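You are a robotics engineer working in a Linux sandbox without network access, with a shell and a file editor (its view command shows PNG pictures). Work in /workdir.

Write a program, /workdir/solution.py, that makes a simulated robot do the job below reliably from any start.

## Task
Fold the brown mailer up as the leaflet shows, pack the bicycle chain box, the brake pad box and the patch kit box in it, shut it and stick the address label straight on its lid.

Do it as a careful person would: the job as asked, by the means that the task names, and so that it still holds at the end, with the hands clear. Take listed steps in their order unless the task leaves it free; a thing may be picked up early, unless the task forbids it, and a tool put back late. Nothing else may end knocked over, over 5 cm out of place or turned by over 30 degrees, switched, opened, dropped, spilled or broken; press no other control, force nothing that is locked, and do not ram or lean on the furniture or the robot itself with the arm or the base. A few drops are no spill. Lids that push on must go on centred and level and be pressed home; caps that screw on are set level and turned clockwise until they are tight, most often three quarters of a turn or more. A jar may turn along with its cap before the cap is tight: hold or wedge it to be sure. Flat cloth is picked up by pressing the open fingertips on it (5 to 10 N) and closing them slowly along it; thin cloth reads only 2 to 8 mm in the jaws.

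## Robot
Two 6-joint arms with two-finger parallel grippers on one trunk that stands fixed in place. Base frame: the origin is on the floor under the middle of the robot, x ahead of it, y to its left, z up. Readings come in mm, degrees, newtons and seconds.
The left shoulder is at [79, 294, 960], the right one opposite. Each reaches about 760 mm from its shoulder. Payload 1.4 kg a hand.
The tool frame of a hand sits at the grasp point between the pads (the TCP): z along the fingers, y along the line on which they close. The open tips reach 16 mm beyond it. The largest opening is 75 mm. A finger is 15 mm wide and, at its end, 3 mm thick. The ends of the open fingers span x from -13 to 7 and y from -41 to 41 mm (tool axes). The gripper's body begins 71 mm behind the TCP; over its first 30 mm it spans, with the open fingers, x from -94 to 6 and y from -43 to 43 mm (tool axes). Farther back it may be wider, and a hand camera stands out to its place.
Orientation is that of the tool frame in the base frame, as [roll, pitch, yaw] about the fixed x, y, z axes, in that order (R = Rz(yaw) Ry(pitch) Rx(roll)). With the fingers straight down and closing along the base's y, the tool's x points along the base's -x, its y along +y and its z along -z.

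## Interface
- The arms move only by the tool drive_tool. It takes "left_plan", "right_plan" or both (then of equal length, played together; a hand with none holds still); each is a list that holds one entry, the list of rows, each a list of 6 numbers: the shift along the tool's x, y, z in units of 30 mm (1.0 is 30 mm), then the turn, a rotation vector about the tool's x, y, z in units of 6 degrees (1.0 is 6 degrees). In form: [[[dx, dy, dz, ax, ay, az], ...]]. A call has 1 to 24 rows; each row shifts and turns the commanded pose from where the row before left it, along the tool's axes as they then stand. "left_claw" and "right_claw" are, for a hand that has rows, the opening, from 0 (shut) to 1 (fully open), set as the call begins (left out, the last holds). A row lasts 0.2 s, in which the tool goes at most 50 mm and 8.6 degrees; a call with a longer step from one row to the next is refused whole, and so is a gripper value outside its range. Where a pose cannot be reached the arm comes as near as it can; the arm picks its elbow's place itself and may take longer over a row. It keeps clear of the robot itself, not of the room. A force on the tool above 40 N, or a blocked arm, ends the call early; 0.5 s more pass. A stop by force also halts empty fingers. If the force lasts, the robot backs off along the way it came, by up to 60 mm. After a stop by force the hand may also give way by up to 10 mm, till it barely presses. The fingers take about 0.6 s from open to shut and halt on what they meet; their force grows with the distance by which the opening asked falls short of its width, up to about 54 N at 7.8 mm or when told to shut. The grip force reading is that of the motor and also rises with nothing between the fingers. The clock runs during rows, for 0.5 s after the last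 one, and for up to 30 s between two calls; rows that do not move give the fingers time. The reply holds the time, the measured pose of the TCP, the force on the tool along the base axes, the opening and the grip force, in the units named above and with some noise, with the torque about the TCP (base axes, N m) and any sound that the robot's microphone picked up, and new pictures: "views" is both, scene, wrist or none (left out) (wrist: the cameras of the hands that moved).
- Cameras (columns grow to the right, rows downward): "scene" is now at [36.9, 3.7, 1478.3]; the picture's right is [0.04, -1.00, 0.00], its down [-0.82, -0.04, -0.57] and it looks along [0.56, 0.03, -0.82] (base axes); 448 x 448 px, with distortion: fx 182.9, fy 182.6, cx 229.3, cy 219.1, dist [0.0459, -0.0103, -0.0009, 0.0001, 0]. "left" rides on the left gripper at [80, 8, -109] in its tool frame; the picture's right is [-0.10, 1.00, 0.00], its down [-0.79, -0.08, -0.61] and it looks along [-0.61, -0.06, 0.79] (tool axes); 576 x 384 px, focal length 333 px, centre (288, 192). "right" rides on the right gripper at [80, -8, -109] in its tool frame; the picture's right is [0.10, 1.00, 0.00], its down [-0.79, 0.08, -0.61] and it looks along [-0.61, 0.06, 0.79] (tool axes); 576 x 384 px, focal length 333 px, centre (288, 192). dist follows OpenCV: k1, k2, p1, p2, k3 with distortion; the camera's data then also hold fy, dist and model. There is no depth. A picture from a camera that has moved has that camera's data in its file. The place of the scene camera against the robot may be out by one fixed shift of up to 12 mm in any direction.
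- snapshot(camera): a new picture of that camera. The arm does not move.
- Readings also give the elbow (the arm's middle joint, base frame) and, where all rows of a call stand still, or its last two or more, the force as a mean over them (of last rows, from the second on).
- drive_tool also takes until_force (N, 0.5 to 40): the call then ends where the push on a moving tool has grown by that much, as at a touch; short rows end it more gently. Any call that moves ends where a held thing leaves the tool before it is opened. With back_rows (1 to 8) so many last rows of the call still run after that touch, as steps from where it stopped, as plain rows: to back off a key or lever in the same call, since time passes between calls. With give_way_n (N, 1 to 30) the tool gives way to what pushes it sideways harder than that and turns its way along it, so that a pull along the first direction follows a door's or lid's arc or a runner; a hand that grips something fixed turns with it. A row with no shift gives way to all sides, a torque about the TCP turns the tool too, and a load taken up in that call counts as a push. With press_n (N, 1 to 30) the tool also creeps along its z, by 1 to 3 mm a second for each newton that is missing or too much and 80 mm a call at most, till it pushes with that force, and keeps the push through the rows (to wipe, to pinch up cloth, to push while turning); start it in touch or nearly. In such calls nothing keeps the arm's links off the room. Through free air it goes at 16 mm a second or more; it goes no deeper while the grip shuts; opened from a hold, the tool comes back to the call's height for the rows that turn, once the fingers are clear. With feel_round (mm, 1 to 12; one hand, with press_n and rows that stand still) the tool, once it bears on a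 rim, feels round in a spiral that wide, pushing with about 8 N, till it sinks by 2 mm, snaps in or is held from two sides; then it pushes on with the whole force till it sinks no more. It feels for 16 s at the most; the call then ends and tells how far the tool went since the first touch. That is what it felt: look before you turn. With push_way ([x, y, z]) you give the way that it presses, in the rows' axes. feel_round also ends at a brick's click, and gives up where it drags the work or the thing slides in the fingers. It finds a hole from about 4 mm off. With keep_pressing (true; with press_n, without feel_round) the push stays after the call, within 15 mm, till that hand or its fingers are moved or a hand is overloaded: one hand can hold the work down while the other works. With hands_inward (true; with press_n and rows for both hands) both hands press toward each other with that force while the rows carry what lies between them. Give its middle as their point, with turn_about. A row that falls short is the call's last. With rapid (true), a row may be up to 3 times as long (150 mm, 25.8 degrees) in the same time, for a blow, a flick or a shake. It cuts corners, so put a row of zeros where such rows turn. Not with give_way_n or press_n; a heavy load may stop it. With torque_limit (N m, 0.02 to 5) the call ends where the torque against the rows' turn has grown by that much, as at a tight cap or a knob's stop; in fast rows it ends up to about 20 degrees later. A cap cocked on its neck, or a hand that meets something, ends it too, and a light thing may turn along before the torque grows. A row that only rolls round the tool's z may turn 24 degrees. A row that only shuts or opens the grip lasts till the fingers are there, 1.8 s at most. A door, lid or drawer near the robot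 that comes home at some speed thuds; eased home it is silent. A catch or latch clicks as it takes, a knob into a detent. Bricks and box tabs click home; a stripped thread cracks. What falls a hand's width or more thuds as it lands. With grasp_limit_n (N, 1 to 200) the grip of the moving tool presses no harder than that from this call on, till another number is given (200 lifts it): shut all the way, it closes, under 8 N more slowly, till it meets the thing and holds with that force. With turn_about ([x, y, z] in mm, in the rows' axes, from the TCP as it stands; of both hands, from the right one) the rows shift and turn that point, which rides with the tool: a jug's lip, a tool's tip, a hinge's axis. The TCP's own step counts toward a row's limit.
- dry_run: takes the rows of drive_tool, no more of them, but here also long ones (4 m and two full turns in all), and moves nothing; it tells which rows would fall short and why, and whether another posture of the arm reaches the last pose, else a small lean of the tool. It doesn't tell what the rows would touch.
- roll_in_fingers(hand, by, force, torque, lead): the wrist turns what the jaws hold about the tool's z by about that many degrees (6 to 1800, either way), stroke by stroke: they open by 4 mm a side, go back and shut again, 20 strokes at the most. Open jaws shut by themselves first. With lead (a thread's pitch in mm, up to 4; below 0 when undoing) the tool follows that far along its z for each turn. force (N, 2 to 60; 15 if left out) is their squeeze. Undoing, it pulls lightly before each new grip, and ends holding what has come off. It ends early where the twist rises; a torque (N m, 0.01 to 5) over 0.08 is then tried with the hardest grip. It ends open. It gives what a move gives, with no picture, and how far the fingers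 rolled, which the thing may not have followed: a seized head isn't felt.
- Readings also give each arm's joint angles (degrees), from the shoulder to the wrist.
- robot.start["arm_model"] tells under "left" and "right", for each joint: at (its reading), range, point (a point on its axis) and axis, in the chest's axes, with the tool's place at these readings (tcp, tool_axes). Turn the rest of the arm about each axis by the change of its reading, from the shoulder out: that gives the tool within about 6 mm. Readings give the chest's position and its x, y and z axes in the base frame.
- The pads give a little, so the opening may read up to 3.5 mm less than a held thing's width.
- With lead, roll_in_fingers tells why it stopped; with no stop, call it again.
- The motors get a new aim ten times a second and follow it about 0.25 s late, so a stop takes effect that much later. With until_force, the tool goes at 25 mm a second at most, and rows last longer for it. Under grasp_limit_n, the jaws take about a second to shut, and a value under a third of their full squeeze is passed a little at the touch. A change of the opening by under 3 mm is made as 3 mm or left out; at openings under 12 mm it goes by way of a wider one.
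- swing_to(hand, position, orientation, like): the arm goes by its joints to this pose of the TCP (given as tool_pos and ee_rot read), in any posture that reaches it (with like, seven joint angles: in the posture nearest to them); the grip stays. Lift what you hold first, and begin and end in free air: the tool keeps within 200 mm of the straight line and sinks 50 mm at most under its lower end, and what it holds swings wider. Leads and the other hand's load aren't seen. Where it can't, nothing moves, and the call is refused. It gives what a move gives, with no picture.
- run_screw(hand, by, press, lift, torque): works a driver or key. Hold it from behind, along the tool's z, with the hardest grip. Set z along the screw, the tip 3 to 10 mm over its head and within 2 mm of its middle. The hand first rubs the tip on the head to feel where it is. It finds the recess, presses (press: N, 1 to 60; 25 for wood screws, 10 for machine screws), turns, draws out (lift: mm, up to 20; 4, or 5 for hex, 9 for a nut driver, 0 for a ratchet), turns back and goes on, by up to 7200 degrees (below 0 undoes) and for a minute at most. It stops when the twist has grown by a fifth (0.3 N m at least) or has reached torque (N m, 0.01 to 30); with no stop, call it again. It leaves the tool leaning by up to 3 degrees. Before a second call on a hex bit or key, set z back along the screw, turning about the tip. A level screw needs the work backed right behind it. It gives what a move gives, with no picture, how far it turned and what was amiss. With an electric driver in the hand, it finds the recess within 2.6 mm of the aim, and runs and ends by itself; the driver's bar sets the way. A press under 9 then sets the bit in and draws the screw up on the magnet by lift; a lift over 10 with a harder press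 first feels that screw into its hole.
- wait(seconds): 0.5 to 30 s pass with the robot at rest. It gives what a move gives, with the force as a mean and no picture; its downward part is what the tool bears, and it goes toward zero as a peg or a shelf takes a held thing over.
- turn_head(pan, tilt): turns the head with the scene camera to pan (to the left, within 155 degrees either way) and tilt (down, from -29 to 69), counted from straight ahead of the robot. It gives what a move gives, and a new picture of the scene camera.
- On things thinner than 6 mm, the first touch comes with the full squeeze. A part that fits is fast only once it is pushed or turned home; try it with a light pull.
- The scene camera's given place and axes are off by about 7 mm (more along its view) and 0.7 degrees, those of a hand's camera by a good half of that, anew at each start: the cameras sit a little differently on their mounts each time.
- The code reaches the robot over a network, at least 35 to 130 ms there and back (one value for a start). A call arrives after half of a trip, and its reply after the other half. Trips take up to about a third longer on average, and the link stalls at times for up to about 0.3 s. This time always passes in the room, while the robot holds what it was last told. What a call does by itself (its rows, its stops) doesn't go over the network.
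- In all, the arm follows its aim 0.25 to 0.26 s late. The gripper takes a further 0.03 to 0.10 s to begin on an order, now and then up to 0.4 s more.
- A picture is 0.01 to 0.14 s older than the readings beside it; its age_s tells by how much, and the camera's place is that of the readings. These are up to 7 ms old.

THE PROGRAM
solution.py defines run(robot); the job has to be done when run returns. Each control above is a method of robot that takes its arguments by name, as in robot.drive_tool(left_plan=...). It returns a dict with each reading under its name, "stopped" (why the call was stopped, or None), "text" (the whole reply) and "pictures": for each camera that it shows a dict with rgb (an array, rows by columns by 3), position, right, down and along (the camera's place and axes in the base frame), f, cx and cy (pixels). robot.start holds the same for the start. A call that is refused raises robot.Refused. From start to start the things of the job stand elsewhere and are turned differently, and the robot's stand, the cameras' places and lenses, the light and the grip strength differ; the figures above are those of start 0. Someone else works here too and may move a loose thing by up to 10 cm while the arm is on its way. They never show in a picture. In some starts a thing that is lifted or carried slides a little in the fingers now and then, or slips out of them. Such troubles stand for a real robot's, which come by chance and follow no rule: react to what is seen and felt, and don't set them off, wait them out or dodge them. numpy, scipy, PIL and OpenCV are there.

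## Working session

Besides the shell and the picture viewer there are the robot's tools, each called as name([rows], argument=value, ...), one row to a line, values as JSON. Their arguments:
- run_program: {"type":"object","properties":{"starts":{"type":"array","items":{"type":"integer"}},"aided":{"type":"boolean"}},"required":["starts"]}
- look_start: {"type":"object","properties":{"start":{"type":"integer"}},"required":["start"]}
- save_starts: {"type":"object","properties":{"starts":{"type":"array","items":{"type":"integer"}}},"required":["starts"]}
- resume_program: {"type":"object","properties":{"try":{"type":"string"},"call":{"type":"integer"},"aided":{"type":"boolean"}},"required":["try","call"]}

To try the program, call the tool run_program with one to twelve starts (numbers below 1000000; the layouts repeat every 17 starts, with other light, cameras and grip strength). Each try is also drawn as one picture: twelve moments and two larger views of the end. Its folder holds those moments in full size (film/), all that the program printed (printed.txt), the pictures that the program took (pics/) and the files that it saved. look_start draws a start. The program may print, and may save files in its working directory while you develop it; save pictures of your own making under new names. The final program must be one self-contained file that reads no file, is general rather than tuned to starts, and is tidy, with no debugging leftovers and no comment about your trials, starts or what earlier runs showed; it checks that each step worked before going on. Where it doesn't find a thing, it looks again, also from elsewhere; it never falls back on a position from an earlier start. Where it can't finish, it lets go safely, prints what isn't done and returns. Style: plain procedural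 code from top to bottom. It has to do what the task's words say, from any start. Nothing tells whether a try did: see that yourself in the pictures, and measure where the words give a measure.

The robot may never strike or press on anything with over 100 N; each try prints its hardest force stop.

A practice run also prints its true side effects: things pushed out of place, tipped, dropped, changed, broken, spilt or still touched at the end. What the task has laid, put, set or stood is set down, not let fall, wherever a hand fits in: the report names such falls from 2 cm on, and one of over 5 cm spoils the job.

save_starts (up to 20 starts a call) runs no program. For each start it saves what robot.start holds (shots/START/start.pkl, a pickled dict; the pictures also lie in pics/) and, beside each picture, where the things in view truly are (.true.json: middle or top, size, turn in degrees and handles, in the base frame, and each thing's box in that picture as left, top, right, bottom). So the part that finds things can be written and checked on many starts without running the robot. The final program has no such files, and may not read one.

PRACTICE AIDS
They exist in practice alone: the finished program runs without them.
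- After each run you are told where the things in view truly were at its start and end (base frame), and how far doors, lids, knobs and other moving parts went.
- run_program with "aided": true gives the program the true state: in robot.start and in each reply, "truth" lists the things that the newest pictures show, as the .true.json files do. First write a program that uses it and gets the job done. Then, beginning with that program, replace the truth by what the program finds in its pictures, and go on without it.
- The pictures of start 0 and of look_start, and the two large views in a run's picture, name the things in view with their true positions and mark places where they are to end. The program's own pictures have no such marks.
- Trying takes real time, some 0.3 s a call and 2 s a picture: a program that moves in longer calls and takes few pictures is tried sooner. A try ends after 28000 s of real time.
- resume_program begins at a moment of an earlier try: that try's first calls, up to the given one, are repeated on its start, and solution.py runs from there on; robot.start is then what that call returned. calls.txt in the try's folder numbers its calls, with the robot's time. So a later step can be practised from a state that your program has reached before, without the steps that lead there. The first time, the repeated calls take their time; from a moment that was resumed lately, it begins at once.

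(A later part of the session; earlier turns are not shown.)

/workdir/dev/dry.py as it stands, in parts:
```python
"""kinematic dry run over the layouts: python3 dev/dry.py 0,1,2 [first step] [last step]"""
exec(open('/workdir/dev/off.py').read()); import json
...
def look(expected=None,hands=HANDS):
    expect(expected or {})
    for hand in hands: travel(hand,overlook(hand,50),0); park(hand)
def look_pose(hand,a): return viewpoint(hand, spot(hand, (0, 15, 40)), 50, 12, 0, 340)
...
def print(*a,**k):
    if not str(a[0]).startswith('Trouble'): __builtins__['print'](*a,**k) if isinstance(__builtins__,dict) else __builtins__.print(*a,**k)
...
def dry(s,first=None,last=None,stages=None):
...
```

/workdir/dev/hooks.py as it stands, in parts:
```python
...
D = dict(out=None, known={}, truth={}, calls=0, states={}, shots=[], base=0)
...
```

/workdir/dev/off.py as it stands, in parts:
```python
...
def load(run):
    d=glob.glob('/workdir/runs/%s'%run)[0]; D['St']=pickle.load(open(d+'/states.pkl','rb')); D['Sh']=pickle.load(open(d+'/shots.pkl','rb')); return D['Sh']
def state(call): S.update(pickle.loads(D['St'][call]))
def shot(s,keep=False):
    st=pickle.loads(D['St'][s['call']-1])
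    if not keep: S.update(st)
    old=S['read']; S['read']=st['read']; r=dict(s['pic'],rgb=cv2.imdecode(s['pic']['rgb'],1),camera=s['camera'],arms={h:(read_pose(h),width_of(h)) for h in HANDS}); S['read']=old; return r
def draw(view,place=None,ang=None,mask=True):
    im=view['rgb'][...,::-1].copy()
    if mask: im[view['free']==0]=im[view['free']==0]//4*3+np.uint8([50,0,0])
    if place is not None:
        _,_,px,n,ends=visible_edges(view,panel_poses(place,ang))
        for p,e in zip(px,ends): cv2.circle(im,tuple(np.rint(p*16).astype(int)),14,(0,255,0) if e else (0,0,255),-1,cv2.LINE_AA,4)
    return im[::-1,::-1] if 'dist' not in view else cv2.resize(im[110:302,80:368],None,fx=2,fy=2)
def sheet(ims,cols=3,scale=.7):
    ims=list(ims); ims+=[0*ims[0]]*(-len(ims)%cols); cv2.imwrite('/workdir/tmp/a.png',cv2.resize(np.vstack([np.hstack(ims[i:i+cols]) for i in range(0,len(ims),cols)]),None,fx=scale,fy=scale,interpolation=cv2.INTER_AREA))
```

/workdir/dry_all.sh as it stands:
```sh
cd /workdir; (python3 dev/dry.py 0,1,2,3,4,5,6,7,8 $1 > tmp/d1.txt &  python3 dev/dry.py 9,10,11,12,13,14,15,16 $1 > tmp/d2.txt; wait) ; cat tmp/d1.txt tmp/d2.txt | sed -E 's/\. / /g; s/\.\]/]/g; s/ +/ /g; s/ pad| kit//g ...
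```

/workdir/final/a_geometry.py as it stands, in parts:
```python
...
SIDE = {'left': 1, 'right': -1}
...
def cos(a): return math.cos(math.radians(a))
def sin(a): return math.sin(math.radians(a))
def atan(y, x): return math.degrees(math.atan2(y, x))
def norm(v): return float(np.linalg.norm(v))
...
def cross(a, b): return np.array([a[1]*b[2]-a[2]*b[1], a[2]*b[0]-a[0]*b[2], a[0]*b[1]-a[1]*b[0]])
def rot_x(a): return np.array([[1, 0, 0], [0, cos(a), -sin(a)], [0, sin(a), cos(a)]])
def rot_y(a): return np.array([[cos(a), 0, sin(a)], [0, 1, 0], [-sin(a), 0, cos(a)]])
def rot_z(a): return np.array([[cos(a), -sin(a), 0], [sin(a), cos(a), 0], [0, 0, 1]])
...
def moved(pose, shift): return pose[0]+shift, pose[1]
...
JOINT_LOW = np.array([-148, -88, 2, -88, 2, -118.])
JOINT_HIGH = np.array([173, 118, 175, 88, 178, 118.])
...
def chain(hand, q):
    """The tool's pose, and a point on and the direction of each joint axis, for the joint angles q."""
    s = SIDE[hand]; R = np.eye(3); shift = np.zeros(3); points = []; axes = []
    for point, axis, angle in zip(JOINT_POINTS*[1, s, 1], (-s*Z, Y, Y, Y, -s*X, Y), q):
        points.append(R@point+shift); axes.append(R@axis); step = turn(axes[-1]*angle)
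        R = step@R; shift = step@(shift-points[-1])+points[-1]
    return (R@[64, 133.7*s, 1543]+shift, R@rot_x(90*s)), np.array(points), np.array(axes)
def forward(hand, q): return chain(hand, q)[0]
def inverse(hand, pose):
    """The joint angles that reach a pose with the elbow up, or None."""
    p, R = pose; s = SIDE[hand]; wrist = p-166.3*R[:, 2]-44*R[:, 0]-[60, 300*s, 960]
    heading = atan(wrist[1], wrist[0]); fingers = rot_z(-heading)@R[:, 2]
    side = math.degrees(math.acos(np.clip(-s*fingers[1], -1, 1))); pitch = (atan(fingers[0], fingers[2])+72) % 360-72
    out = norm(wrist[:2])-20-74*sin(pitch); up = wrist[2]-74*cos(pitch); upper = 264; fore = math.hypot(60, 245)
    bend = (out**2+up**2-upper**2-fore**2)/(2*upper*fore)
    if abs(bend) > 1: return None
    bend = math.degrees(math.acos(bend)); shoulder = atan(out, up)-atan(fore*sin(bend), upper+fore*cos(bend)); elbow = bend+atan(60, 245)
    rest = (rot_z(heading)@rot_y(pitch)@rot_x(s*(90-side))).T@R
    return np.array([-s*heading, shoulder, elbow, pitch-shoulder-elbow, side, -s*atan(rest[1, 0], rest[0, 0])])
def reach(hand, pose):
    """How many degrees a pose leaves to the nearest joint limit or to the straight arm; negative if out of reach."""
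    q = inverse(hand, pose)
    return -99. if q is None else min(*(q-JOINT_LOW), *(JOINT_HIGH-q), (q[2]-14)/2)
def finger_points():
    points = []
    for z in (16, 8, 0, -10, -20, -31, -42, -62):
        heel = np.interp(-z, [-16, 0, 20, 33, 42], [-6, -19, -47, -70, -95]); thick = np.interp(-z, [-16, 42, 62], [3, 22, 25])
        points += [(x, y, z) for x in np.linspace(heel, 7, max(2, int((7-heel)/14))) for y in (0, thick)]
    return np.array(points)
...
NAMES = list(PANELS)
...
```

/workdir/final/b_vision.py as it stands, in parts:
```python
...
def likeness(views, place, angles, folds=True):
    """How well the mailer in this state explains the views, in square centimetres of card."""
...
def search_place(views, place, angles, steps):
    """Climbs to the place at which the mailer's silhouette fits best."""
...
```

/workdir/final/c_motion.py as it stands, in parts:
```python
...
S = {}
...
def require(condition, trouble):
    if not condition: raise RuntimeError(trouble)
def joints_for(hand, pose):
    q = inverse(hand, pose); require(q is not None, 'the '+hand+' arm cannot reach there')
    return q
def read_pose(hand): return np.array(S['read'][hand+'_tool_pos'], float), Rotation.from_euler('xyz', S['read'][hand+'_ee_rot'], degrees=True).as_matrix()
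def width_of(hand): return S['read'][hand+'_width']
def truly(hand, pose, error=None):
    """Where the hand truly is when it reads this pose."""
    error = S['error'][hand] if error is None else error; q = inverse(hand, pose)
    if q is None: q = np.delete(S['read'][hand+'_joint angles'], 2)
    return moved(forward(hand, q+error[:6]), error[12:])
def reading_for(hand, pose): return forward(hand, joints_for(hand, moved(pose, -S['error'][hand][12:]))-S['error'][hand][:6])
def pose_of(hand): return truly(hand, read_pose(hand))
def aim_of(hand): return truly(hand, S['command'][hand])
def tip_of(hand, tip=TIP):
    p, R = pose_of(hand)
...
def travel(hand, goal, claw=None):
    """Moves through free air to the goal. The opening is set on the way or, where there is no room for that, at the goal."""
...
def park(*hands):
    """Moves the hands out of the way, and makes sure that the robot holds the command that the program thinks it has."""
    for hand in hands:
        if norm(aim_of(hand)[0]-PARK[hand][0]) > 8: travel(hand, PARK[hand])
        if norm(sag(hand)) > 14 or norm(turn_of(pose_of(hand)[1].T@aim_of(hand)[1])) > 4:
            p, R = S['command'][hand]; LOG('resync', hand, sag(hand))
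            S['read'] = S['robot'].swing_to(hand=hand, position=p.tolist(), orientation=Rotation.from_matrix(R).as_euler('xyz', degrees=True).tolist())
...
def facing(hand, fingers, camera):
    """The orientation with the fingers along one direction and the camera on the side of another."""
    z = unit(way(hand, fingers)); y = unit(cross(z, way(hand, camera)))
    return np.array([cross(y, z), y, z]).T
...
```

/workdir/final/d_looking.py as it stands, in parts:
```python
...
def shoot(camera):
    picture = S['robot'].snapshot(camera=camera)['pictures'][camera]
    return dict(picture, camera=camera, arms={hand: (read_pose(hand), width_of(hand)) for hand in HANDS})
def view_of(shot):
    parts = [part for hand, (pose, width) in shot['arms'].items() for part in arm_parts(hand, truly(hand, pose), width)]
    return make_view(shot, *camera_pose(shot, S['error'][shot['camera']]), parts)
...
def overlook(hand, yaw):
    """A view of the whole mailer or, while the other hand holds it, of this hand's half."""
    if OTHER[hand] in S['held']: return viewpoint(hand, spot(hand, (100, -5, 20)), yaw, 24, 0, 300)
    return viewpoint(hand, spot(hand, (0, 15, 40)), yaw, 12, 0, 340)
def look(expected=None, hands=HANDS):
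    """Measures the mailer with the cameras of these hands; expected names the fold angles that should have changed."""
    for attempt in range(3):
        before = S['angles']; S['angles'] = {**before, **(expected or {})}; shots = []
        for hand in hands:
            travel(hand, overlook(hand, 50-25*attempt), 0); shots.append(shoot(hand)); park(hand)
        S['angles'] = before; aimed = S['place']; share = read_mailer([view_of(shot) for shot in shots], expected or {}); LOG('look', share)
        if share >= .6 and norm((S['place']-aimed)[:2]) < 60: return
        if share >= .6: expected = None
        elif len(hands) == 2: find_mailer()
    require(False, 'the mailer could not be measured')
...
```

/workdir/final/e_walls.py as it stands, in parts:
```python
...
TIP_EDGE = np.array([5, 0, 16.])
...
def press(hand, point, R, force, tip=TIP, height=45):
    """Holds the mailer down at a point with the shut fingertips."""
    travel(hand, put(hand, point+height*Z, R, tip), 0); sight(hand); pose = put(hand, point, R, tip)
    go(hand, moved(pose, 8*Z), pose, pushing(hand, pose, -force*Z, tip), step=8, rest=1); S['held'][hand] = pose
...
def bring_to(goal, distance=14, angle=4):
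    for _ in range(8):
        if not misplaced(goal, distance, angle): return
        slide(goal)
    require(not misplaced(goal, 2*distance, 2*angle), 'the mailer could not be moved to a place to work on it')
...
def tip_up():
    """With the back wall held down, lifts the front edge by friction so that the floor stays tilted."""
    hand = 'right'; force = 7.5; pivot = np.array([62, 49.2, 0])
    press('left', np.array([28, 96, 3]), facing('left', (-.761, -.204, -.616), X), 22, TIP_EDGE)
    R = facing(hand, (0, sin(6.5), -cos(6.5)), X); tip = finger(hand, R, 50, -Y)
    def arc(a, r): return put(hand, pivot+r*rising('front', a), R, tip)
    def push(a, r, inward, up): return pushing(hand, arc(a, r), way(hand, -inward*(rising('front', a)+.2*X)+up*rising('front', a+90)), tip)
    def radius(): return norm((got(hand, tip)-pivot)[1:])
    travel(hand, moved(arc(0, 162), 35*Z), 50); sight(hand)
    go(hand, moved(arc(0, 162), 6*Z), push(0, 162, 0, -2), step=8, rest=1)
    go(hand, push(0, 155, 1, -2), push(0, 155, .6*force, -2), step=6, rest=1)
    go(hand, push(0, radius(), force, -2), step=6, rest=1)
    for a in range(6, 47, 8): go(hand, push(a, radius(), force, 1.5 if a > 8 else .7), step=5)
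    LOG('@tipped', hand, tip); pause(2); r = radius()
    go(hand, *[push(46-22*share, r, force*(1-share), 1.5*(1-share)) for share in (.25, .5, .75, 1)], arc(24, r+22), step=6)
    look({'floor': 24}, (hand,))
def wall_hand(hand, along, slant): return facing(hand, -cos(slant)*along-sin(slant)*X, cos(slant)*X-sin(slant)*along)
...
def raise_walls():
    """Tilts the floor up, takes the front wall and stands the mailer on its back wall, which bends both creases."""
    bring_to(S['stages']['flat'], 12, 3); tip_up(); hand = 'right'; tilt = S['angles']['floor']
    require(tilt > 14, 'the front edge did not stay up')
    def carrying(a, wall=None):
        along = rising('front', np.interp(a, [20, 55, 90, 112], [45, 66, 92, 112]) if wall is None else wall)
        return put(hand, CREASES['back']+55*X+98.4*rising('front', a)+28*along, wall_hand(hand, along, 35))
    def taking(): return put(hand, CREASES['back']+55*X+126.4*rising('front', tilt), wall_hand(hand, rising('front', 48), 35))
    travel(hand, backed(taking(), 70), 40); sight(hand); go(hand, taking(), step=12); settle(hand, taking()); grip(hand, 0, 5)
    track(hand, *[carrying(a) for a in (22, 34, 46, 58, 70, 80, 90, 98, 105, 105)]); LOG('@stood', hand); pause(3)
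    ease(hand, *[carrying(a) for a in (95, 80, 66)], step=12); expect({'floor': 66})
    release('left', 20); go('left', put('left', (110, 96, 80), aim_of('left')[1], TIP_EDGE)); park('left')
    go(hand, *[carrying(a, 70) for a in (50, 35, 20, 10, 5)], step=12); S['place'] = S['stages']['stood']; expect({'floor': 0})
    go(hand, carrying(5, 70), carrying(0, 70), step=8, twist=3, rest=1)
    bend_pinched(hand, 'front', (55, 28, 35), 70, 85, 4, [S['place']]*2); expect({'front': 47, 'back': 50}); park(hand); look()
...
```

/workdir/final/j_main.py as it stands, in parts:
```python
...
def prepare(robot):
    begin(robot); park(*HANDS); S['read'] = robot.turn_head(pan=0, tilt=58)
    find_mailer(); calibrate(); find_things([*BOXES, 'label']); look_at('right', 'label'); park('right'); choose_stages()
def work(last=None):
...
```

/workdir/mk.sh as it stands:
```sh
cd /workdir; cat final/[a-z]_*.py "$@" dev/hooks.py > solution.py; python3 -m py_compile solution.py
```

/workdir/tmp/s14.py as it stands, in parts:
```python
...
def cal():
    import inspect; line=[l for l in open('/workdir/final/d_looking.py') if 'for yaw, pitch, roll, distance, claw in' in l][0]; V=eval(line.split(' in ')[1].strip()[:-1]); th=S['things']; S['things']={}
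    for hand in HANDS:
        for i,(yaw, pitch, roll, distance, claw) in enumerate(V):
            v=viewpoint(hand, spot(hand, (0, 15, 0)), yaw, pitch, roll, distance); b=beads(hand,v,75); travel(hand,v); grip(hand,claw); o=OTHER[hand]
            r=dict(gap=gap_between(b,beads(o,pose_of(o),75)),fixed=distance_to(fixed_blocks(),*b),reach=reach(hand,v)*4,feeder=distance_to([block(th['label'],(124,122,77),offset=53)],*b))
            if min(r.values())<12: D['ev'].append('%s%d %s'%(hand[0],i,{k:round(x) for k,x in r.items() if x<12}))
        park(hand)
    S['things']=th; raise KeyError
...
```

```bash
cd /workdir; python3 - <<'E'
import re
p='final/a_geometry.py'; s=open(p).read()
old=s[s.index('def inverse(hand, pose):'):s.index('def finger_points')]
new='''def solve(hand, pose):
    """The joint angles that reach a pose with the elbow up, or come nearest to it, and how many mm the arm could still stretch."""
    p, R = pose; s = SIDE[hand]; wrist = p-166.3*R[:, 2]-44*R[:, 0]-[60, 300*s, 960]
    heading = atan(wrist[1], wrist[0]); fingers = rot_z(-heading)@R[:, 2]
    side = math.degrees(math.acos(np.clip(-s*fingers[1], -1, 1))); pitch = (atan(fingers[0], fingers[2])+72) % 360-72
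    out = norm(wrist[:2])-20-74*sin(pitch); up = wrist[2]-74*cos(pitch); upper = 264; fore = math.hypot(60, 245)
    bend = math.degrees(math.acos(np.clip((out**2+up**2-upper**2-fore**2)/(2*upper*fore), -1, cos(6))))
    shoulder = atan(out, up)-atan(fore*sin(bend), upper+fore*cos(bend)); elbow = bend+atan(60, 245)
    rest = (rot_z(heading)@rot_y(pitch)@rot_x(s*(90-side))).T@R
    return np.array([-s*heading, shoulder, elbow, pitch-shoulder-elbow, side, -s*atan(rest[1, 0], rest[0, 0])]), upper+fore-math.hypot(out, up)
def inverse(hand, pose): return solve(hand, pose)[0]
'''
s=s.replace(old,new)
s=s.replace('''; q = inverse(hand, pose)
    if q is not None:
        _, joints, axes = chain(hand, q); motor = axes[4]*np.sign(axes[4]@cross(joints[4]-joints[3], axes[3]))
        parts.append((joints[4]+motor*(45+33*along[::7]), 36))
        parts += [(joints[i]+(joints[i+1]-joints[i])*along, radius) for i, radius in ((3, 38), (2, 38), (1, 45))]
    return parts
''','''
    _, joints, axes = chain(hand, inverse(hand, pose)); motor = axes[4]*np.sign(axes[4]@cross(joints[4]-joints[3], axes[3]))
    parts.append((joints[4]+motor*(45+33*along[::7]), 36))
    return parts+[(joints[i]+(joints[i+1]-joints[i])*along, radius) for i, radius in ((3, 38), (2, 38), (1, 45))]
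''')
open(p,'w').write(s)
p='final/c_motion.py'; s=open(p).read()
s=s.replace('''def joints_for(hand, pose):
    q = inverse(hand, pose); require(q is not None, 'the '+hand+' arm cannot reach there')
    return q
''','''def reach(hand, pose):
    """How many degrees a pose leaves to the nearest joint limit, the arm's stretch counted alike; negative if out of reach."""
    q, slack = solve(hand, pose); q = q-S['error'][hand][:6]
    return min(*(q-JOINT_LOW), *(JOINT_HIGH-q), slack/1.5)
''')
s=s.replace('''    error = S['error'][hand] if error is None else error; q = inverse(hand, pose)
    if q is None: q = np.delete(S['read'][hand+'_joint angles'], 2)
    return moved(forward(hand, q+error[:6]), error[12:])
def reading_for(hand, pose): return forward(hand, joints_for(hand, moved(pose, -S['error'][hand][12:]))-S['error'][hand][:6])
''','''    error = S['error'][hand] if error is None else error
    return moved(forward(hand, inverse(hand, pose)+error[:6]), error[12:])
def reading_for(hand, pose):
    """The command that takes the hand to this pose, or as near as its joints allow."""
    error = S['error'][hand]; require(reach(hand, pose) > -20, 'the '+hand+' arm cannot reach there')
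    return forward(hand, np.clip(inverse(hand, moved(pose, -error[12:]))-error[:6], JOINT_LOW+.5, JOINT_HIGH-.5))
''')
s=s.replace('joints_for(','inverse(')
open(p,'w').write(s)
E
grep -n "joints_for" final/*.py dev/{dry,scan,off,hooks}.py; sh dry_all.sh
```

```text
dev/scan.py:16:    F=S['robot']; joints_for(hand,goal); S['command'][hand]=goal; F.p[hand]=goal; F.last=hand
== 0 calls 513 t 939 shift brake [481 412 -81] 0 [520 380 60] | pitch 28 28.9 | route park right [0, 1] -4
 card-feeder travel 0; room r stick_label 1; gap park>travel -6
== 1 calls 523 t 950 shift chain [367 281 -141] 0 [540 340 -30] | shift brake [512 241 -166] 0 [540 240 -60] | pitch 46 8.4 | route park right [0, 1] -4
 room r stick_label 1; gap park>travel -6
== 2 calls 524 t 953 shift chain [426 272 -77] 0 [540 360 -30] | shift brake [560 260 -150] 10 [560 260 0] | pitch 28 22.6 | route park right [0, 1] -4
 room r stick_label 1; gap park>travel -6
== 3 calls 512 t 932 shift patch [432 -236 -165] 0 [440 -280 0] | pitch 28 28.9 | route park right [0, 1] -4
 room r stick_label 1; gap park>travel -6
== 4 calls 512 t 936 shift chain [457 357 -156] 0 [510 360 90] | pitch 28 28.9 | route park right [0, 1] -4
 room r stick_label 1; gap park>travel -6
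== 5 calls 517 t 944 shift brake [359 370 -67] 0 [350 420 0] | pull chain [641 286 -68] | pitch 28 28.9 | route park right [0, 1] -4
 room r stick_label 1; gap park>travel -6
== 6 calls 571 t 1099 shift patch [444 -169 -140] 0 [440 -280 0] | pull brake [626 315 -103] | shift brake [536 313 -103] 0 [520 320 0] | pitch 28 28.9 | route park right [0, 1] -4
 room r stick_label 1; gap park>travel -6
== 7 calls 534 t 993 shift chain [360 280 -56] 0 [540 280 -30] | shift brake [469 208 -97] 0 [540 360 -30] | pitch 40 8.6 | route stick_label right [0, 7, 1] -2 | route park right [0, 1] -5
 gap fold_side>lock_side 2; gap stick_label>travel -6; room r stick_label -1; gap stick_label 0; gap park>travel -5
== 8 calls 525 t 953 shift chain [405 350 -73] 0 [410 420 0] | shift patch [435 -244 -168] 10 [430 -280 0] | pitch 28 15.3 | route park right [0, 1] -4
 room r stick_label 1; gap park>travel -6
== 9 calls 534 t 978 shift brake [377 361 -174] 0 [370 420 0] | shift patch [438 -170 -178] 20 [430 -280 0] | pitch 28 9.3 | route park right [0, 1] -4
 feeder r shift_box>pick 9; room r stick_label 1; gap park>travel -6
== 10 calls 524 t 953 shift brake [435 343 -25] 0 [530 340 0] | shift chain [598 227 -74] 30 [610 220 0] | pitch 28 19.4 | route park right [0, 1] -4
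 room r stick_label 1; gap park>travel -6
== 11 calls 523 t 947 shift brake [434 372 -51] 0 [430 420 0] | shift patch [333 -180 -81] 0 [350 -280 0] | pitch 28 15.3 | route park right [0, 1] -4
 room r stick_label 1; gap park>travel -6
== 12 calls 529 t 962 shift patch [405 -228 -153] 0 [410 -280 0] | pull brake [646 288 -110] | shift brake [556 290 -110] 0 [530 280 0] | pitch 28 19.8 | route park right [0, 1] -4
 room r stick_label 1; gap park>travel -6
== 13 calls 525 t 955 shift chain [384 372 -35] 0 [390 420 0] | shift patch [389 -115 -169] 10 [390 -280 0] | pitch 28 11.9 | route park right [0, 1] -4
 room r stick_label 1; gap park>travel -6
== 14 calls 523 t 953 shift chain [347 275 -16] 0 [540 280 30] | shift brake [479 351 -106] 0 [520 360 60] | pitch 28 23.9 | route park right [0, 1] -4
 room r stick_label 1; gap park>travel -6
== 15 calls 517 t 948 shift chain [395 282 -135] 0 [570 340 -60] | pull brake [511 257 -126] | pitch 28 13.5 | route park right [0, 1] -4
 box l tip_up>press 0; room r stick_label 1; gap park>travel -6
== 16 calls 524 t 948 shift chain [420 349 -180] 0 [410 420 0] | shift patch [367 -165 -62] 0 [370 -280 0] | pitch 28 8.1 | route park right [0, 1] -4
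 room r stick_label 1; gap park>travel -6
```

```bash
cd /workdir; sed -i 's/joints_for(hand,goal); //' dev/scan.py; cat > tmp/t1.py <<'E'
exec(open('/workdir/dev/off.py').read())
ims=[]
for run,calls in (('082_start0',(112,113,114)),('082_start12',(103,104,105,147,148,149))):
    Sh=load(run)
    for s in Sh:
        if 'look' in s['by'] and 'tip_up' in s['by']:
            sh=shot(s); state(s['call']-3); print(run,s['call'],S['place'],s['known']['bw'],s['known']['fw'],[t['centre'] for t in s['truth'] if t['name']=='brown mailer'])
            v=view_of(sh); a={**dict.fromkeys(NAMES,0.),'floor':s['known']['bw'],'front':6}
            ims.append(draw(v,S['place'],a))
            for tilt in (10,14,18,22,26):
                a['floor']=tilt; p=search_place([v],S['place'],a,(4,2,1)); print(tilt,'%.1f'%likeness([v],S['place'],a),p,'%.1f'%likeness([v],p,a))
sheet(ims,3,.9)
E
python3 tmp/t1.py
```

```text
082_start0 113 [372.5  40.9 -91.5] 19.9 6.3 [[382.0, 32.0, 769.0]]
10 297.1 [389.5  41.9 -92.7] 349.4
14 312.4 [384.5  40.9 -91.1] 360.8
18 318.2 [378.5  37.9 -89.5] 364.2
22 314.8 [373.5  36.9 -89.9] 321.9
26 263.0 [366.5  32.9 -89.5] 279.8
082_start12 104 [372.5  42.5 -89.8] 17.9 6.5 [[374.0, 41.0, 767.0]]
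10 376.9 [382.5  42.5 -90.6] 414.1
14 381.1 [379.5  40.5 -89.4] 424.2
18 378.5 [375.5  37.5 -88.6] 412.7
22 331.7 [366.5  36.5 -88.6] 345.6
26 269.8 [358.5  36.5 -90.2] 303.3
082_start12 148 [371.4  40.  -90.7] 22.3 5.5 [[373.0, 41.0, 771.0]]
10 340.7 [379.4  41.  -90.7] 365.8
14 342.0 [383.4  42.  -92.3] 359.7
18 341.3 [379.4  41.  -90.7] 376.0
22 352.3 [372.4  38.  -89.9] 362.6
26 302.9 [363.4  38.  -89.9] 303.5
```

View /workdir/tmp/a.png

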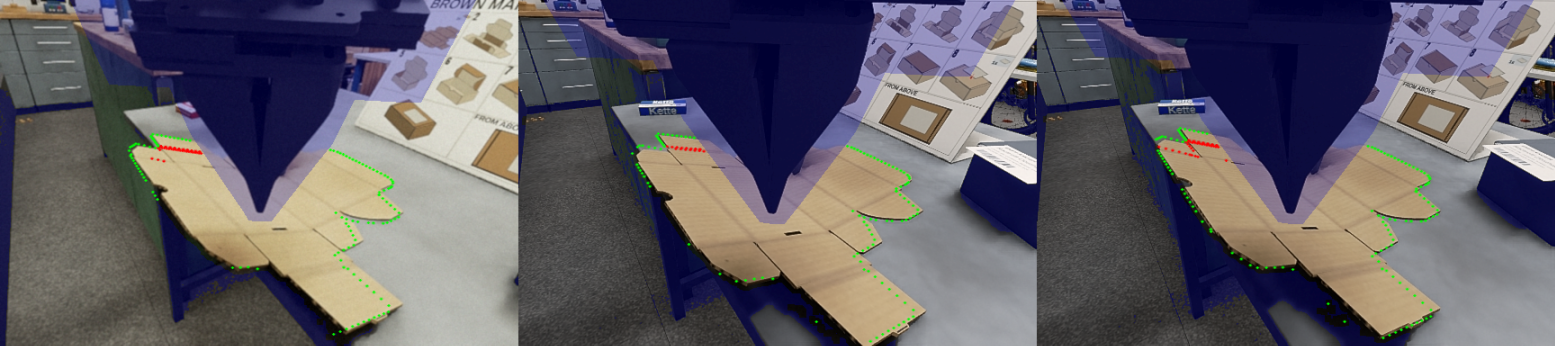

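```bash
cd /workdir; python3 - <<'E'
p='final/d_looking.py'; s=open(p).read()
s=s.replace('''            travel(hand, overlook(hand, 50-25*attempt), 0); shots.append(shoot(hand)); park(hand)
''','''            for yaw in (50,) if len(hands) == 2 else (75, 10):
                travel(hand, overlook(hand, yaw-15*attempt), 0); shots.append(shoot(hand))
            park(hand)
''')
open(p,'w').write(s)
p='final/e_walls.py'; s=open(p).read()
s=s.replace('''    press('left', np.array([28, 96, 3]), facing('left', (-.761, -.204, -.616), X), 22, TIP_EDGE)
    R = facing''','''    R = facing''')
s=s.replace("look({'floor': 24}, (hand,))","look({'floor': 20}, (hand,))")
s=s.replace('''    bring_to(S['stages']['flat'], 12, 3); tip_up(); hand = 'right'; tilt = S['angles']['floor']
    require(tilt > 14, 'the front edge did not stay up')
''','''    bring_to(S['stages']['flat'], 12, 3); hand = 'right'; bent = S['angles']['floor']+S['angles']['back']
    press('left', np.array([28, 96, 3]), facing('left', (-.761, -.204, -.616), X), 22, TIP_EDGE)
    if bent > 8: look({'floor': bent, 'back': 0}, (hand,))
    for _ in range(2):
        if S['angles']['floor'] < 12: tip_up()
    tilt = S['angles']['floor']; require(tilt >= 12, 'the front edge did not stay up')
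''')
open(p,'w').write(s)
p='dev/dry.py'; s=open(p).read()
s=s.replace("    for hand in hands: travel(hand,overlook(hand,50),0); park(hand)","    for hand in hands:\n        for yaw in (50,) if len(hands)==2 else (75,10): travel(hand,overlook(hand,yaw),0)\n        park(hand)")
open(p,'w').write(s)
E
python3 dev/dry.py 0,12,9 | cut -c1-400; cat > dev/f2.py <<'E'
def main(robot):
    D['tries']=2; prepare(robot); work('sticking')
E
sh mk.sh dev/f2.py
```

```text
== 0 calls 518 t 956  shift brake pad [481. 412. -81.] 0 [520. 380. 60.] | pitch 28 28.9 | route park right [0, 1] -4
    card-feeder travel 0; room r stick_label 1; gap park>travel -6
== 12 calls 534 t 979  shift patch kit [ 405. -228. -153.] 0 [ 410. -280. 0.] | pull brake pad [ 646. 288. -110.] | shift brake pad [ 556. 290. -110.] 0 [530. 280. 0.] | pitch 28 19.8 | route park right [0, 1] -4
    room r stick_label 1; gap park>travel -6
== 9 calls 539 t 995  shift brake pad [ 377. 361. -174.] 0 [370. 420. 0.] | shift patch kit [ 438. -170. -178.] 20 [ 430. -280. 0.] | pitch 28 9.3 | route park right [0, 1] -4
    feeder r shift_box>pick 9; room r stick_label 1; gap park>travel -6
```

run_program(starts=[1,6,9,15], aided=true)

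```text
start 1: the program ran to its end; ended at 551 s after 306 calls; force stops 0; side effects: none; picture: runs/083_start1/film.png
truly, at the start (base frame, mm): brown mailer middle [370.0, -9.0, 751.0], turned -98.0 degrees; bicycle chain box middle [367.0, 281.0, 760.0], turned -141.0 degrees; brown mailer inside top [374.0, -10.0, 753.0], turned -98.0 degrees; brake pad box middle [512.0, 241.0, 759.0], turned -166.0 degrees; patch kit box middle [328.0, -309.0, 760.0], turned 170.0 degrees; address label middle [419.0, -367.0, 826.0], turned -91.0 degrees; brown mailer left front ear middle [311.0, 106.0, 751.0], turned to -0.0 degrees (shut 90.0, open 0.0); brown mailer left outer wall middle [386.0, 105.0, 751.0], turned to -0.0 degrees (shut 90.0, open 0.0); brown mailer left wall top middle [391.0, 136.0, 751.0], turned to -0.0 degrees (shut 90.0, open 0.0); brown mailer left inner wall middle [395.0, 166.0, 751.0], turned to -0.0 degrees (shut 90.0, open 0.0); brown mailer right outer wall middle [353.0, -124.0, 751.0], turned to -0.0 degrees (shut 90.0, open 0.0); brown mailer right front ear middle [281.0, -104.0, 751.0], turned to -0.0 degrees (shut 90.0, open 0.0); brown mailer right wall top middle [349.0, -155.0, 751.0], turned to -0.0 degrees (shut 90.0, open 0.0); brown mailer right inner wall middle [345.0, -185.0, 751.0], turned to -0.0 degrees (shut 90.0, open 0.0); brown mailer front wall middle [294.0, 1.0, 751.0], turned to 0.0 degrees (shut 90.0, open 0.0); brown mailer left back ear middle [459.0, 85.0, 751.0], turned to 0.0 degrees (shut 90.0, open 0.0)
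truly, at the end (base frame, mm): brown mailer middle [399.0, 66.0, 752.0], turned -85.0 degrees; bicycle chain box middle [544.0, 321.0, 760.0], turned 151.0 degrees; brown mailer inside top [403.0, 66.0, 753.0], turned -85.0 degrees; brake pad box middle [585.0, 220.0, 759.0], turned 151.0 degrees; patch kit box middle [328.0, -309.0, 760.0], turned 170.0 degrees; address label middle [419.0, -367.0, 826.0], turned -91.0 degrees; brown mailer left front ear middle [333.0, 166.0, 777.0], turned to -12.1 degrees (shut 90.0, open 0.0); brown mailer left inner wall middle [383.0, 242.0, 752.0], turned to -0.0 degrees (shut 90.0, open 0.0); brown mailer left wall top middle [386.0, 212.0, 752.0], turned to 1.1 degrees (shut 90.0, open 0.0); brown mailer left outer wall middle [389.0, 181.0, 752.0], turned to 0.0 degrees (shut 90.0, open 0.0); brown mailer left lid wing middle [466.0, 169.0, 851.0], turned to -1.4 degrees (shut 90.0, open 0.0); brown mailer left back ear middle [440.0, 175.0, 778.0], turned to 14.7 degrees (shut 90.0, open 0.0); label feeder middle [472.0, -369.0, 787.0], turned -91.0 degrees; brown mailer front wall middle [347.0, 61.0, 778.0], turned to 82.7 degrees (shut 90.0, open 0.0); brown mailer right inner wall middle [415.0, -110.0, 752.0], turned to 0.0 degrees (shut 90.0, open 0.0); brown mailer tuck flap middle [493.0, 74.0, 919.0], turned to -0.0 degrees (shut 90.0, open 0.0)
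truly, parts that move: brown mailer left front ear turns from 90 (shut) to 0 (open) degrees: -0 at the start, -27.8 to -0 on the way, -12.1 at the end; brown mailer left outer wall turns from 90 (shut) to 0 (open) degrees: -0 at the start, -0 to 3 on the way, 0 at the end; brown mailer left wall top turns from 90 (shut) to 0 (open) degrees: -0 at the start, -0 to 1.3 on the way, 1.1 at the end; brown mailer left inner wall turns from 90 (shut) to 0 (open) degrees: -0 at the start, -0 to -0 on the way, -0 at the end; brown mailer right outer wall turns from 90 (shut) to 0 (open) degrees: -0 at the start, -0 to 3.1 on the way, -0 at the end; brown mailer right front ear turns from 90 (shut) to 0 (open) degrees: -0 at the start, -27.8 to 139.4 on the way, 79.3 at the end; brown mailer right wall top turns from 90 (shut) to 0 (open) degrees: -0 at the start, -0 to 0.3 on the way, 0.3 at the end; brown mailer right inner wall turns from 90 (shut) to 0 (open) degrees: -0 at the start, -0 to -0 on the way, 0 at the end
Trouble while folding the left ears: the arm was stopped: stopped in row 3 (right hand): the arm was blocked (hand on something outside); the commanded pose is now the measured one

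start 6: the program ran to its end; ended at 1065 s after 530 calls; force stops 0; side effects: none; picture: runs/083_start6/film.png
truly, at the start (base frame, mm): brown mailer middle [541.0, 146.0, 751.0], turned 138.0 degrees; bicycle chain box middle [530.0, 422.0, 760.0], turned -112.0 degrees; brown mailer inside top [538.0, 143.0, 753.0], turned 138.0 degrees; brake pad box middle [626.0, 315.0, 759.0], turned -103.0 degrees; patch kit box middle [444.0, -169.0, 760.0], turned -140.0 degrees; address label middle [648.0, -226.0, 826.0], turned -87.0 degrees; paint shaker start button middle [483.0, 670.0, 910.0], slid to -0.0 (shut 0.0, open 3.0); brown mailer right inner wall middle [409.0, 263.0, 751.0], turned to -0.0 degrees (shut 90.0, open 0.0); shaker hood middle [561.0, 740.0, 1065.0], turned to -0.0 degrees (shut 0.0, open 100.0); brown mailer right wall top middle [431.0, 243.0, 751.0], turned to -0.0 degrees (shut 90.0, open 0.0); shaker carriage middle [590.0, 740.0, 971.0], slid to 0.0 (shut -12.0, open 12.0); brown mailer right outer wall middle [454.0, 223.0, 751.0], turned to -0.0 degrees (shut 90.0, open 0.0)
truly, at the end (base frame, mm): brown mailer middle [408.0, 75.0, 751.0], turned -91.0 degrees; bicycle chain box middle [530.0, 422.0, 760.0], turned -112.0 degrees; brown mailer inside top [412.0, 75.0, 753.0], turned -91.0 degrees; brake pad box middle [626.0, 315.0, 759.0], turned -103.0 degrees; patch kit box middle [442.0, -277.0, 760.0], turned 179.0 degrees; address label middle [648.0, -226.0, 826.0], turned -87.0 degrees; brown mailer left front ear middle [377.0, 164.0, 780.0], turned to 78.1 degrees (shut 90.0, open 0.0); brown mailer left inner wall middle [410.0, 251.0, 752.0], turned to 0.0 degrees (shut 90.0, open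 0.0); brown mailer left wall top middle [409.0, 222.0, 752.0], turned to 1.0 degrees (shut 90.0, open 0.0); brown mailer left outer wall middle [409.0, 191.0, 752.0], turned to 0.0 degrees (shut 90.0, open 0.0); brown mailer left back ear middle [448.0, 162.0, 783.0], turned to 81.3 degrees (shut 90.0, open 0.0); brown mailer front wall middle [355.0, 75.0, 778.0], turned to 82.1 degrees (shut 90.0, open 0.0); brown mailer left lid wing middle [495.0, 170.0, 847.0], turned to -1.2 degrees (shut 90.0, open 0.0); brown mailer right inner wall middle [406.0, -102.0, 754.0], turned to 1.2 degrees (shut 90.0, open 0.0); brown mailer right wall top middle [406.0, -72.0, 752.0], turned to 1.2 degrees (shut 90.0, open 0.0); brown mailer lid middle [494.0, 74.0, 847.0], turned to -0.1 degrees (shut 90.0, open 0.0)
truly, parts that move: paint shaker start button slides from 0 (shut) to 3 (open) mm: -0 at the start, -0 to -0 on the way, -0 at the end; brown mailer right inner wall turns from 90 (shut) to 0 (open) degrees: -0 at the start, -0.1 to 14.3 on the way, 1.2 at the end; shaker hood turns from 0 (shut) to 100 (open) degrees: -0 at the start, -0 to -0 on the way, -0 at the end; brown mailer right wall top turns from 90 (shut) to 0 (open) degrees: -0 at the start, -0 to 14.5 on the way, 1.2 at the end; shaker carriage slides from -12 (shut) to 12 (open) mm: 0 at the start, 0 to 0 on the way, 0 at the end; brown mailer right outer wall turns from 90 (shut) to 0 (open) degrees: -0 at the start, -0.3 to 3.2 on the way, 0.7 at the end; brown mailer right back ear turns from 90 (shut) to 0 (open) degrees: 0 at the start, -5.2 to 142.6 on the way, 79.5 at the end; brown mailer right lid wing turns from 90 (shut) to 0 (open) degrees: 0 at the start, 0 to 0.1 on the way, 0.1 at the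 end
Trouble while folding the right side wall: the side flap did not stay up
Trouble while folding the right side wall: the side flap did not stay up

start 9: the program ran to its end; ended at 1261 s after 655 calls; force stops 0; side effects: none; picture: runs/083_start9/film.png
truly, at the start (base frame, mm): brown mailer middle [490.0, 159.0, 751.0], turned -114.0 degrees; bicycle chain box middle [536.0, 423.0, 760.0], turned 92.0 degrees; brown mailer inside top [494.0, 157.0, 753.0], turned -114.0 degrees; brake pad box middle [377.0, 361.0, 759.0], turned -174.0 degrees; patch kit box middle [438.0, -170.0, 760.0], turned -178.0 degrees; address label middle [536.0, -156.0, 826.0], turned -124.0 degrees; brown mailer right inner wall middle [418.0, -3.0, 751.0], turned to -0.0 degrees (shut 90.0, open 0.0); brown mailer front wall middle [421.0, 190.0, 751.0], turned to 0.0 degrees (shut 90.0, open 0.0); brown mailer right wall top middle [430.0, 25.0, 751.0], turned to -0.0 degrees (shut 90.0, open 0.0); brown mailer right front ear middle [378.0, 93.0, 751.0], turned to -0.0 degrees (shut 90.0, open 0.0); brown mailer right outer wall middle [443.0, 53.0, 751.0], turned to -0.0 degrees (shut 90.0, open 0.0); brown mailer left front ear middle [465.0, 286.0, 751.0], turned to -0.0 degrees (shut 90.0, open 0.0); brown mailer right back ear middle [515.0, 31.0, 751.0], turned to 0.0 degrees (shut 90.0, open 0.0); brown mailer left outer wall middle [538.0, 264.0, 751.0], turned to -0.0 degrees (shut 90.0, open 0.0); brown mailer left wall top middle [550.0, 293.0, 751.0], turned to -0.0 degrees (shut 90.0, open 0.0); brown mailer back wall middle [560.0, 127.0, 751.0], turned to -0.0 degrees (shut 90.0, open 0.0)
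truly, at the end (base frame, mm): brown mailer middle [461.0, 90.0, 751.0], turned -64.0 degrees; bicycle chain box middle [536.0, 423.0, 760.0], turned 92.0 degrees; brown mailer inside top [465.0, 92.0, 753.0], turned -64.0 degrees; brake pad box middle [376.0, 474.0, 759.0], turned -149.0 degrees; patch kit box middle [434.0, -275.0, 760.0], turned 180.0 degrees; address label middle [536.0, -156.0, 826.0], turned -124.0 degrees; brown mailer left inner wall middle [383.0, 249.0, 752.0], turned to -0.0 degrees (shut 90.0, open 0.0); brown mailer left wall top middle [396.0, 222.0, 752.0], turned to 0.6 degrees (shut 90.0, open 0.0); brown mailer left front ear middle [395.0, 158.0, 778.0], turned to 76.8 degrees (shut 90.0, open 0.0); brown mailer left outer wall middle [410.0, 194.0, 752.0], turned to 0.0 degrees (shut 90.0, open 0.0); brown mailer left lid wing middle [508.0, 221.0, 829.0], turned to 1.1 degrees (shut 90.0, open 0.0); brown mailer left back ear middle [475.0, 196.0, 783.0], turned to 80.7 degrees (shut 90.0, open 0.0); brown mailer front wall middle [416.0, 68.0, 779.0], turned to 87.2 degrees (shut 90.0, open 0.0); brown mailer tuck flap middle [560.0, 139.0, 900.0], turned to -1.3 degrees (shut 90.0, open 0.0); brown mailer lid middle [551.0, 135.0, 829.0], turned to 48.9 degrees (shut 90.0, open 0.0); brown mailer back wall middle [526.0, 122.0, 767.0], turned to 33.8 degrees (shut 90.0, open 0.0)
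truly, parts that move: brown mailer right inner wall turns from 90 (shut) to 0 (open) degrees: -0 at the start, -0 to 53.4 on the way, 12.9 at the end; brown mailer front wall turns from 90 (shut) to 0 (open) degrees: 0 at the start, -0.1 to 147.6 on the way, 87.2 at the end; brown mailer right wall top turns from 90 (shut) to 0 (open) degrees: -0 at the start, -0 to 73.2 on the way, 35.8 at the end; brown mailer right front ear turns from 90 (shut) to 0 (open) degrees: -0 at the start, -26.3 to 150.9 on the way, 85.2 at the end; brown mailer right outer wall turns from 90 (shut) to 0 (open) degrees: -0 at the start, -0 to 109.3 on the way, 14.3 at the end; brown mailer left front ear turns from 90 (shut) to 0 (open) degrees: -0 at the start, -26.3 to 140.7 on the way, 76.8 at the end; brown mailer right back ear turns from 90 (shut) to 0 (open) degrees: 0 at the start, -3.7 to 146.6 on the way, 82.4 at the end; brown mailer left outer wall turns from 90 (shut) to 0 (open) degrees: -0 at the start, -0 to 3.2 on the way, 0 at the end
Trouble while folding the right side wall: the side flap did not stay up
Trouble while folding the back wall: the arm was stopped: stopped in row 2 (left hand): the arm was blocked; the commanded pose is now the measured one

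start 15: the program ran to its end; ended at 980 s after 510 calls; force stops 0; side effects: none; picture: runs/083_start15/film.png
truly, at the start (base frame, mm): brown mailer middle [424.0, 14.0, 751.0], turned -76.0 degrees; bicycle chain box middle [395.0, 282.0, 760.0], turned -135.0 degrees; brown mailer inside top [428.0, 15.0, 753.0], turned -76.0 degrees; brake pad box middle [511.0, 257.0, 759.0], turned -126.0 degrees; patch kit box middle [389.0, -343.0, 760.0], turned 155.0 degrees; address label middle [590.0, -299.0, 826.0], turned -68.0 degrees; brown mailer left front ear middle [325.0, 99.0, 751.0], turned to -0.0 degrees (shut 90.0, open 0.0); brown mailer right front ear middle [377.0, -107.0, 751.0], turned to -0.0 degrees (shut 90.0, open 0.0); brown mailer left outer wall middle [396.0, 127.0, 751.0], turned to -0.0 degrees (shut 90.0, open 0.0); brown mailer left wall top middle [388.0, 157.0, 751.0], turned to -0.0 degrees (shut 90.0, open 0.0); brown mailer left inner wall middle [381.0, 186.0, 751.0], turned to -0.0 degrees (shut 90.0, open 0.0); brown mailer front wall middle [350.0, -5.0, 751.0], turned to 0.0 degrees (shut 90.0, open 0.0); brown mailer right outer wall middle [453.0, -98.0, 751.0], turned to -0.0 degrees (shut 90.0, open 0.0); brown mailer right wall top middle [460.0, -128.0, 751.0], turned to -0.0 degrees (shut 90.0, open 0.0); brown mailer left back ear middle [471.0, 135.0, 751.0], turned to 0.0 degrees (shut 90.0, open 0.0); brown mailer right inner wall middle [467.0, -157.0, 751.0], turned to -0.0 degrees (shut 90.0, open 0.0)
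truly, at the end (base frame, mm): brown mailer middle [393.0, 90.0, 751.0], turned -95.0 degrees; bicycle chain box middle [559.0, 306.0, 760.0], turned -62.0 degrees; brown mailer inside top [397.0, 89.0, 753.0], turned -95.0 degrees; brake pad box middle [509.0, 268.0, 759.0], turned -140.0 degrees; patch kit box middle [389.0, -343.0, 760.0], turned 155.0 degrees; address label middle [590.0, -299.0, 826.0], turned -68.0 degrees; brown mailer left front ear middle [355.0, 182.0, 785.0], turned to 78.7 degrees (shut 90.0, open 0.0); brown mailer left inner wall middle [407.0, 266.0, 752.0], turned to 0.1 degrees (shut 90.0, open 0.0); brown mailer left wall top middle [405.0, 236.0, 752.0], turned to 0.8 degrees (shut 90.0, open 0.0); brown mailer left outer wall middle [402.0, 205.0, 752.0], turned to 0.1 degrees (shut 90.0, open 0.0); brown mailer front wall middle [330.0, 95.0, 775.0], turned to 57.9 degrees (shut 90.0, open 0.0); brown mailer left back ear middle [449.0, 173.0, 785.0], turned to 83.0 degrees (shut 90.0, open 0.0); brown mailer left lid wing middle [492.0, 179.0, 841.0], turned to 0.1 degrees (shut 90.0, open 0.0); brown mailer tuck flap middle [496.0, 82.0, 911.0], turned to 1.3 degrees (shut 90.0, open 0.0); brown mailer right front ear middle [342.0, 10.0, 785.0], turned to 93.6 degrees (shut 90.0, open 0.0); brown mailer lid middle [484.0, 82.0, 841.0], turned to 28.5 degrees (shut 90.0, open 0.0)
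truly, parts that move: brown mailer left front ear turns from 90 (shut) to 0 (open) degrees: -0 at the start, -27.8 to 139.9 on the way, 78.7 at the end; brown mailer right front ear turns from 90 (shut) to 0 (open) degrees: -0 at the start, -27.8 to 160.6 on the way, 93.6 at the end; brown mailer left outer wall turns from 90 (shut) to 0 (open) degrees: -0 at the start, -0 to 2.9 on the way, 0.1 at the end; brown mailer left wall top turns from 90 (shut) to 0 (open) degrees: -0 at the start, -0 to 1.3 on the way, 0.8 at the end; brown mailer left inner wall turns from 90 (shut) to 0 (open) degrees: -0 at the start, -0 to 0.2 on the way, 0.1 at the end; brown mailer front wall turns from 90 (shut) to 0 (open) degrees: 0 at the start, -0.2 to 148.6 on the way, 57.9 at the end; brown mailer right outer wall turns from 90 (shut) to 0 (open) degrees: -0 at the start, -0 to 128.9 on the way, 75.1 at the end; brown mailer right wall top turns from 90 (shut) to 0 (open) degrees: -0 at the start, -12.1 to 45 on the way, 19.8 at the end
Trouble while folding the right side wall: the mailer could not be measured
```

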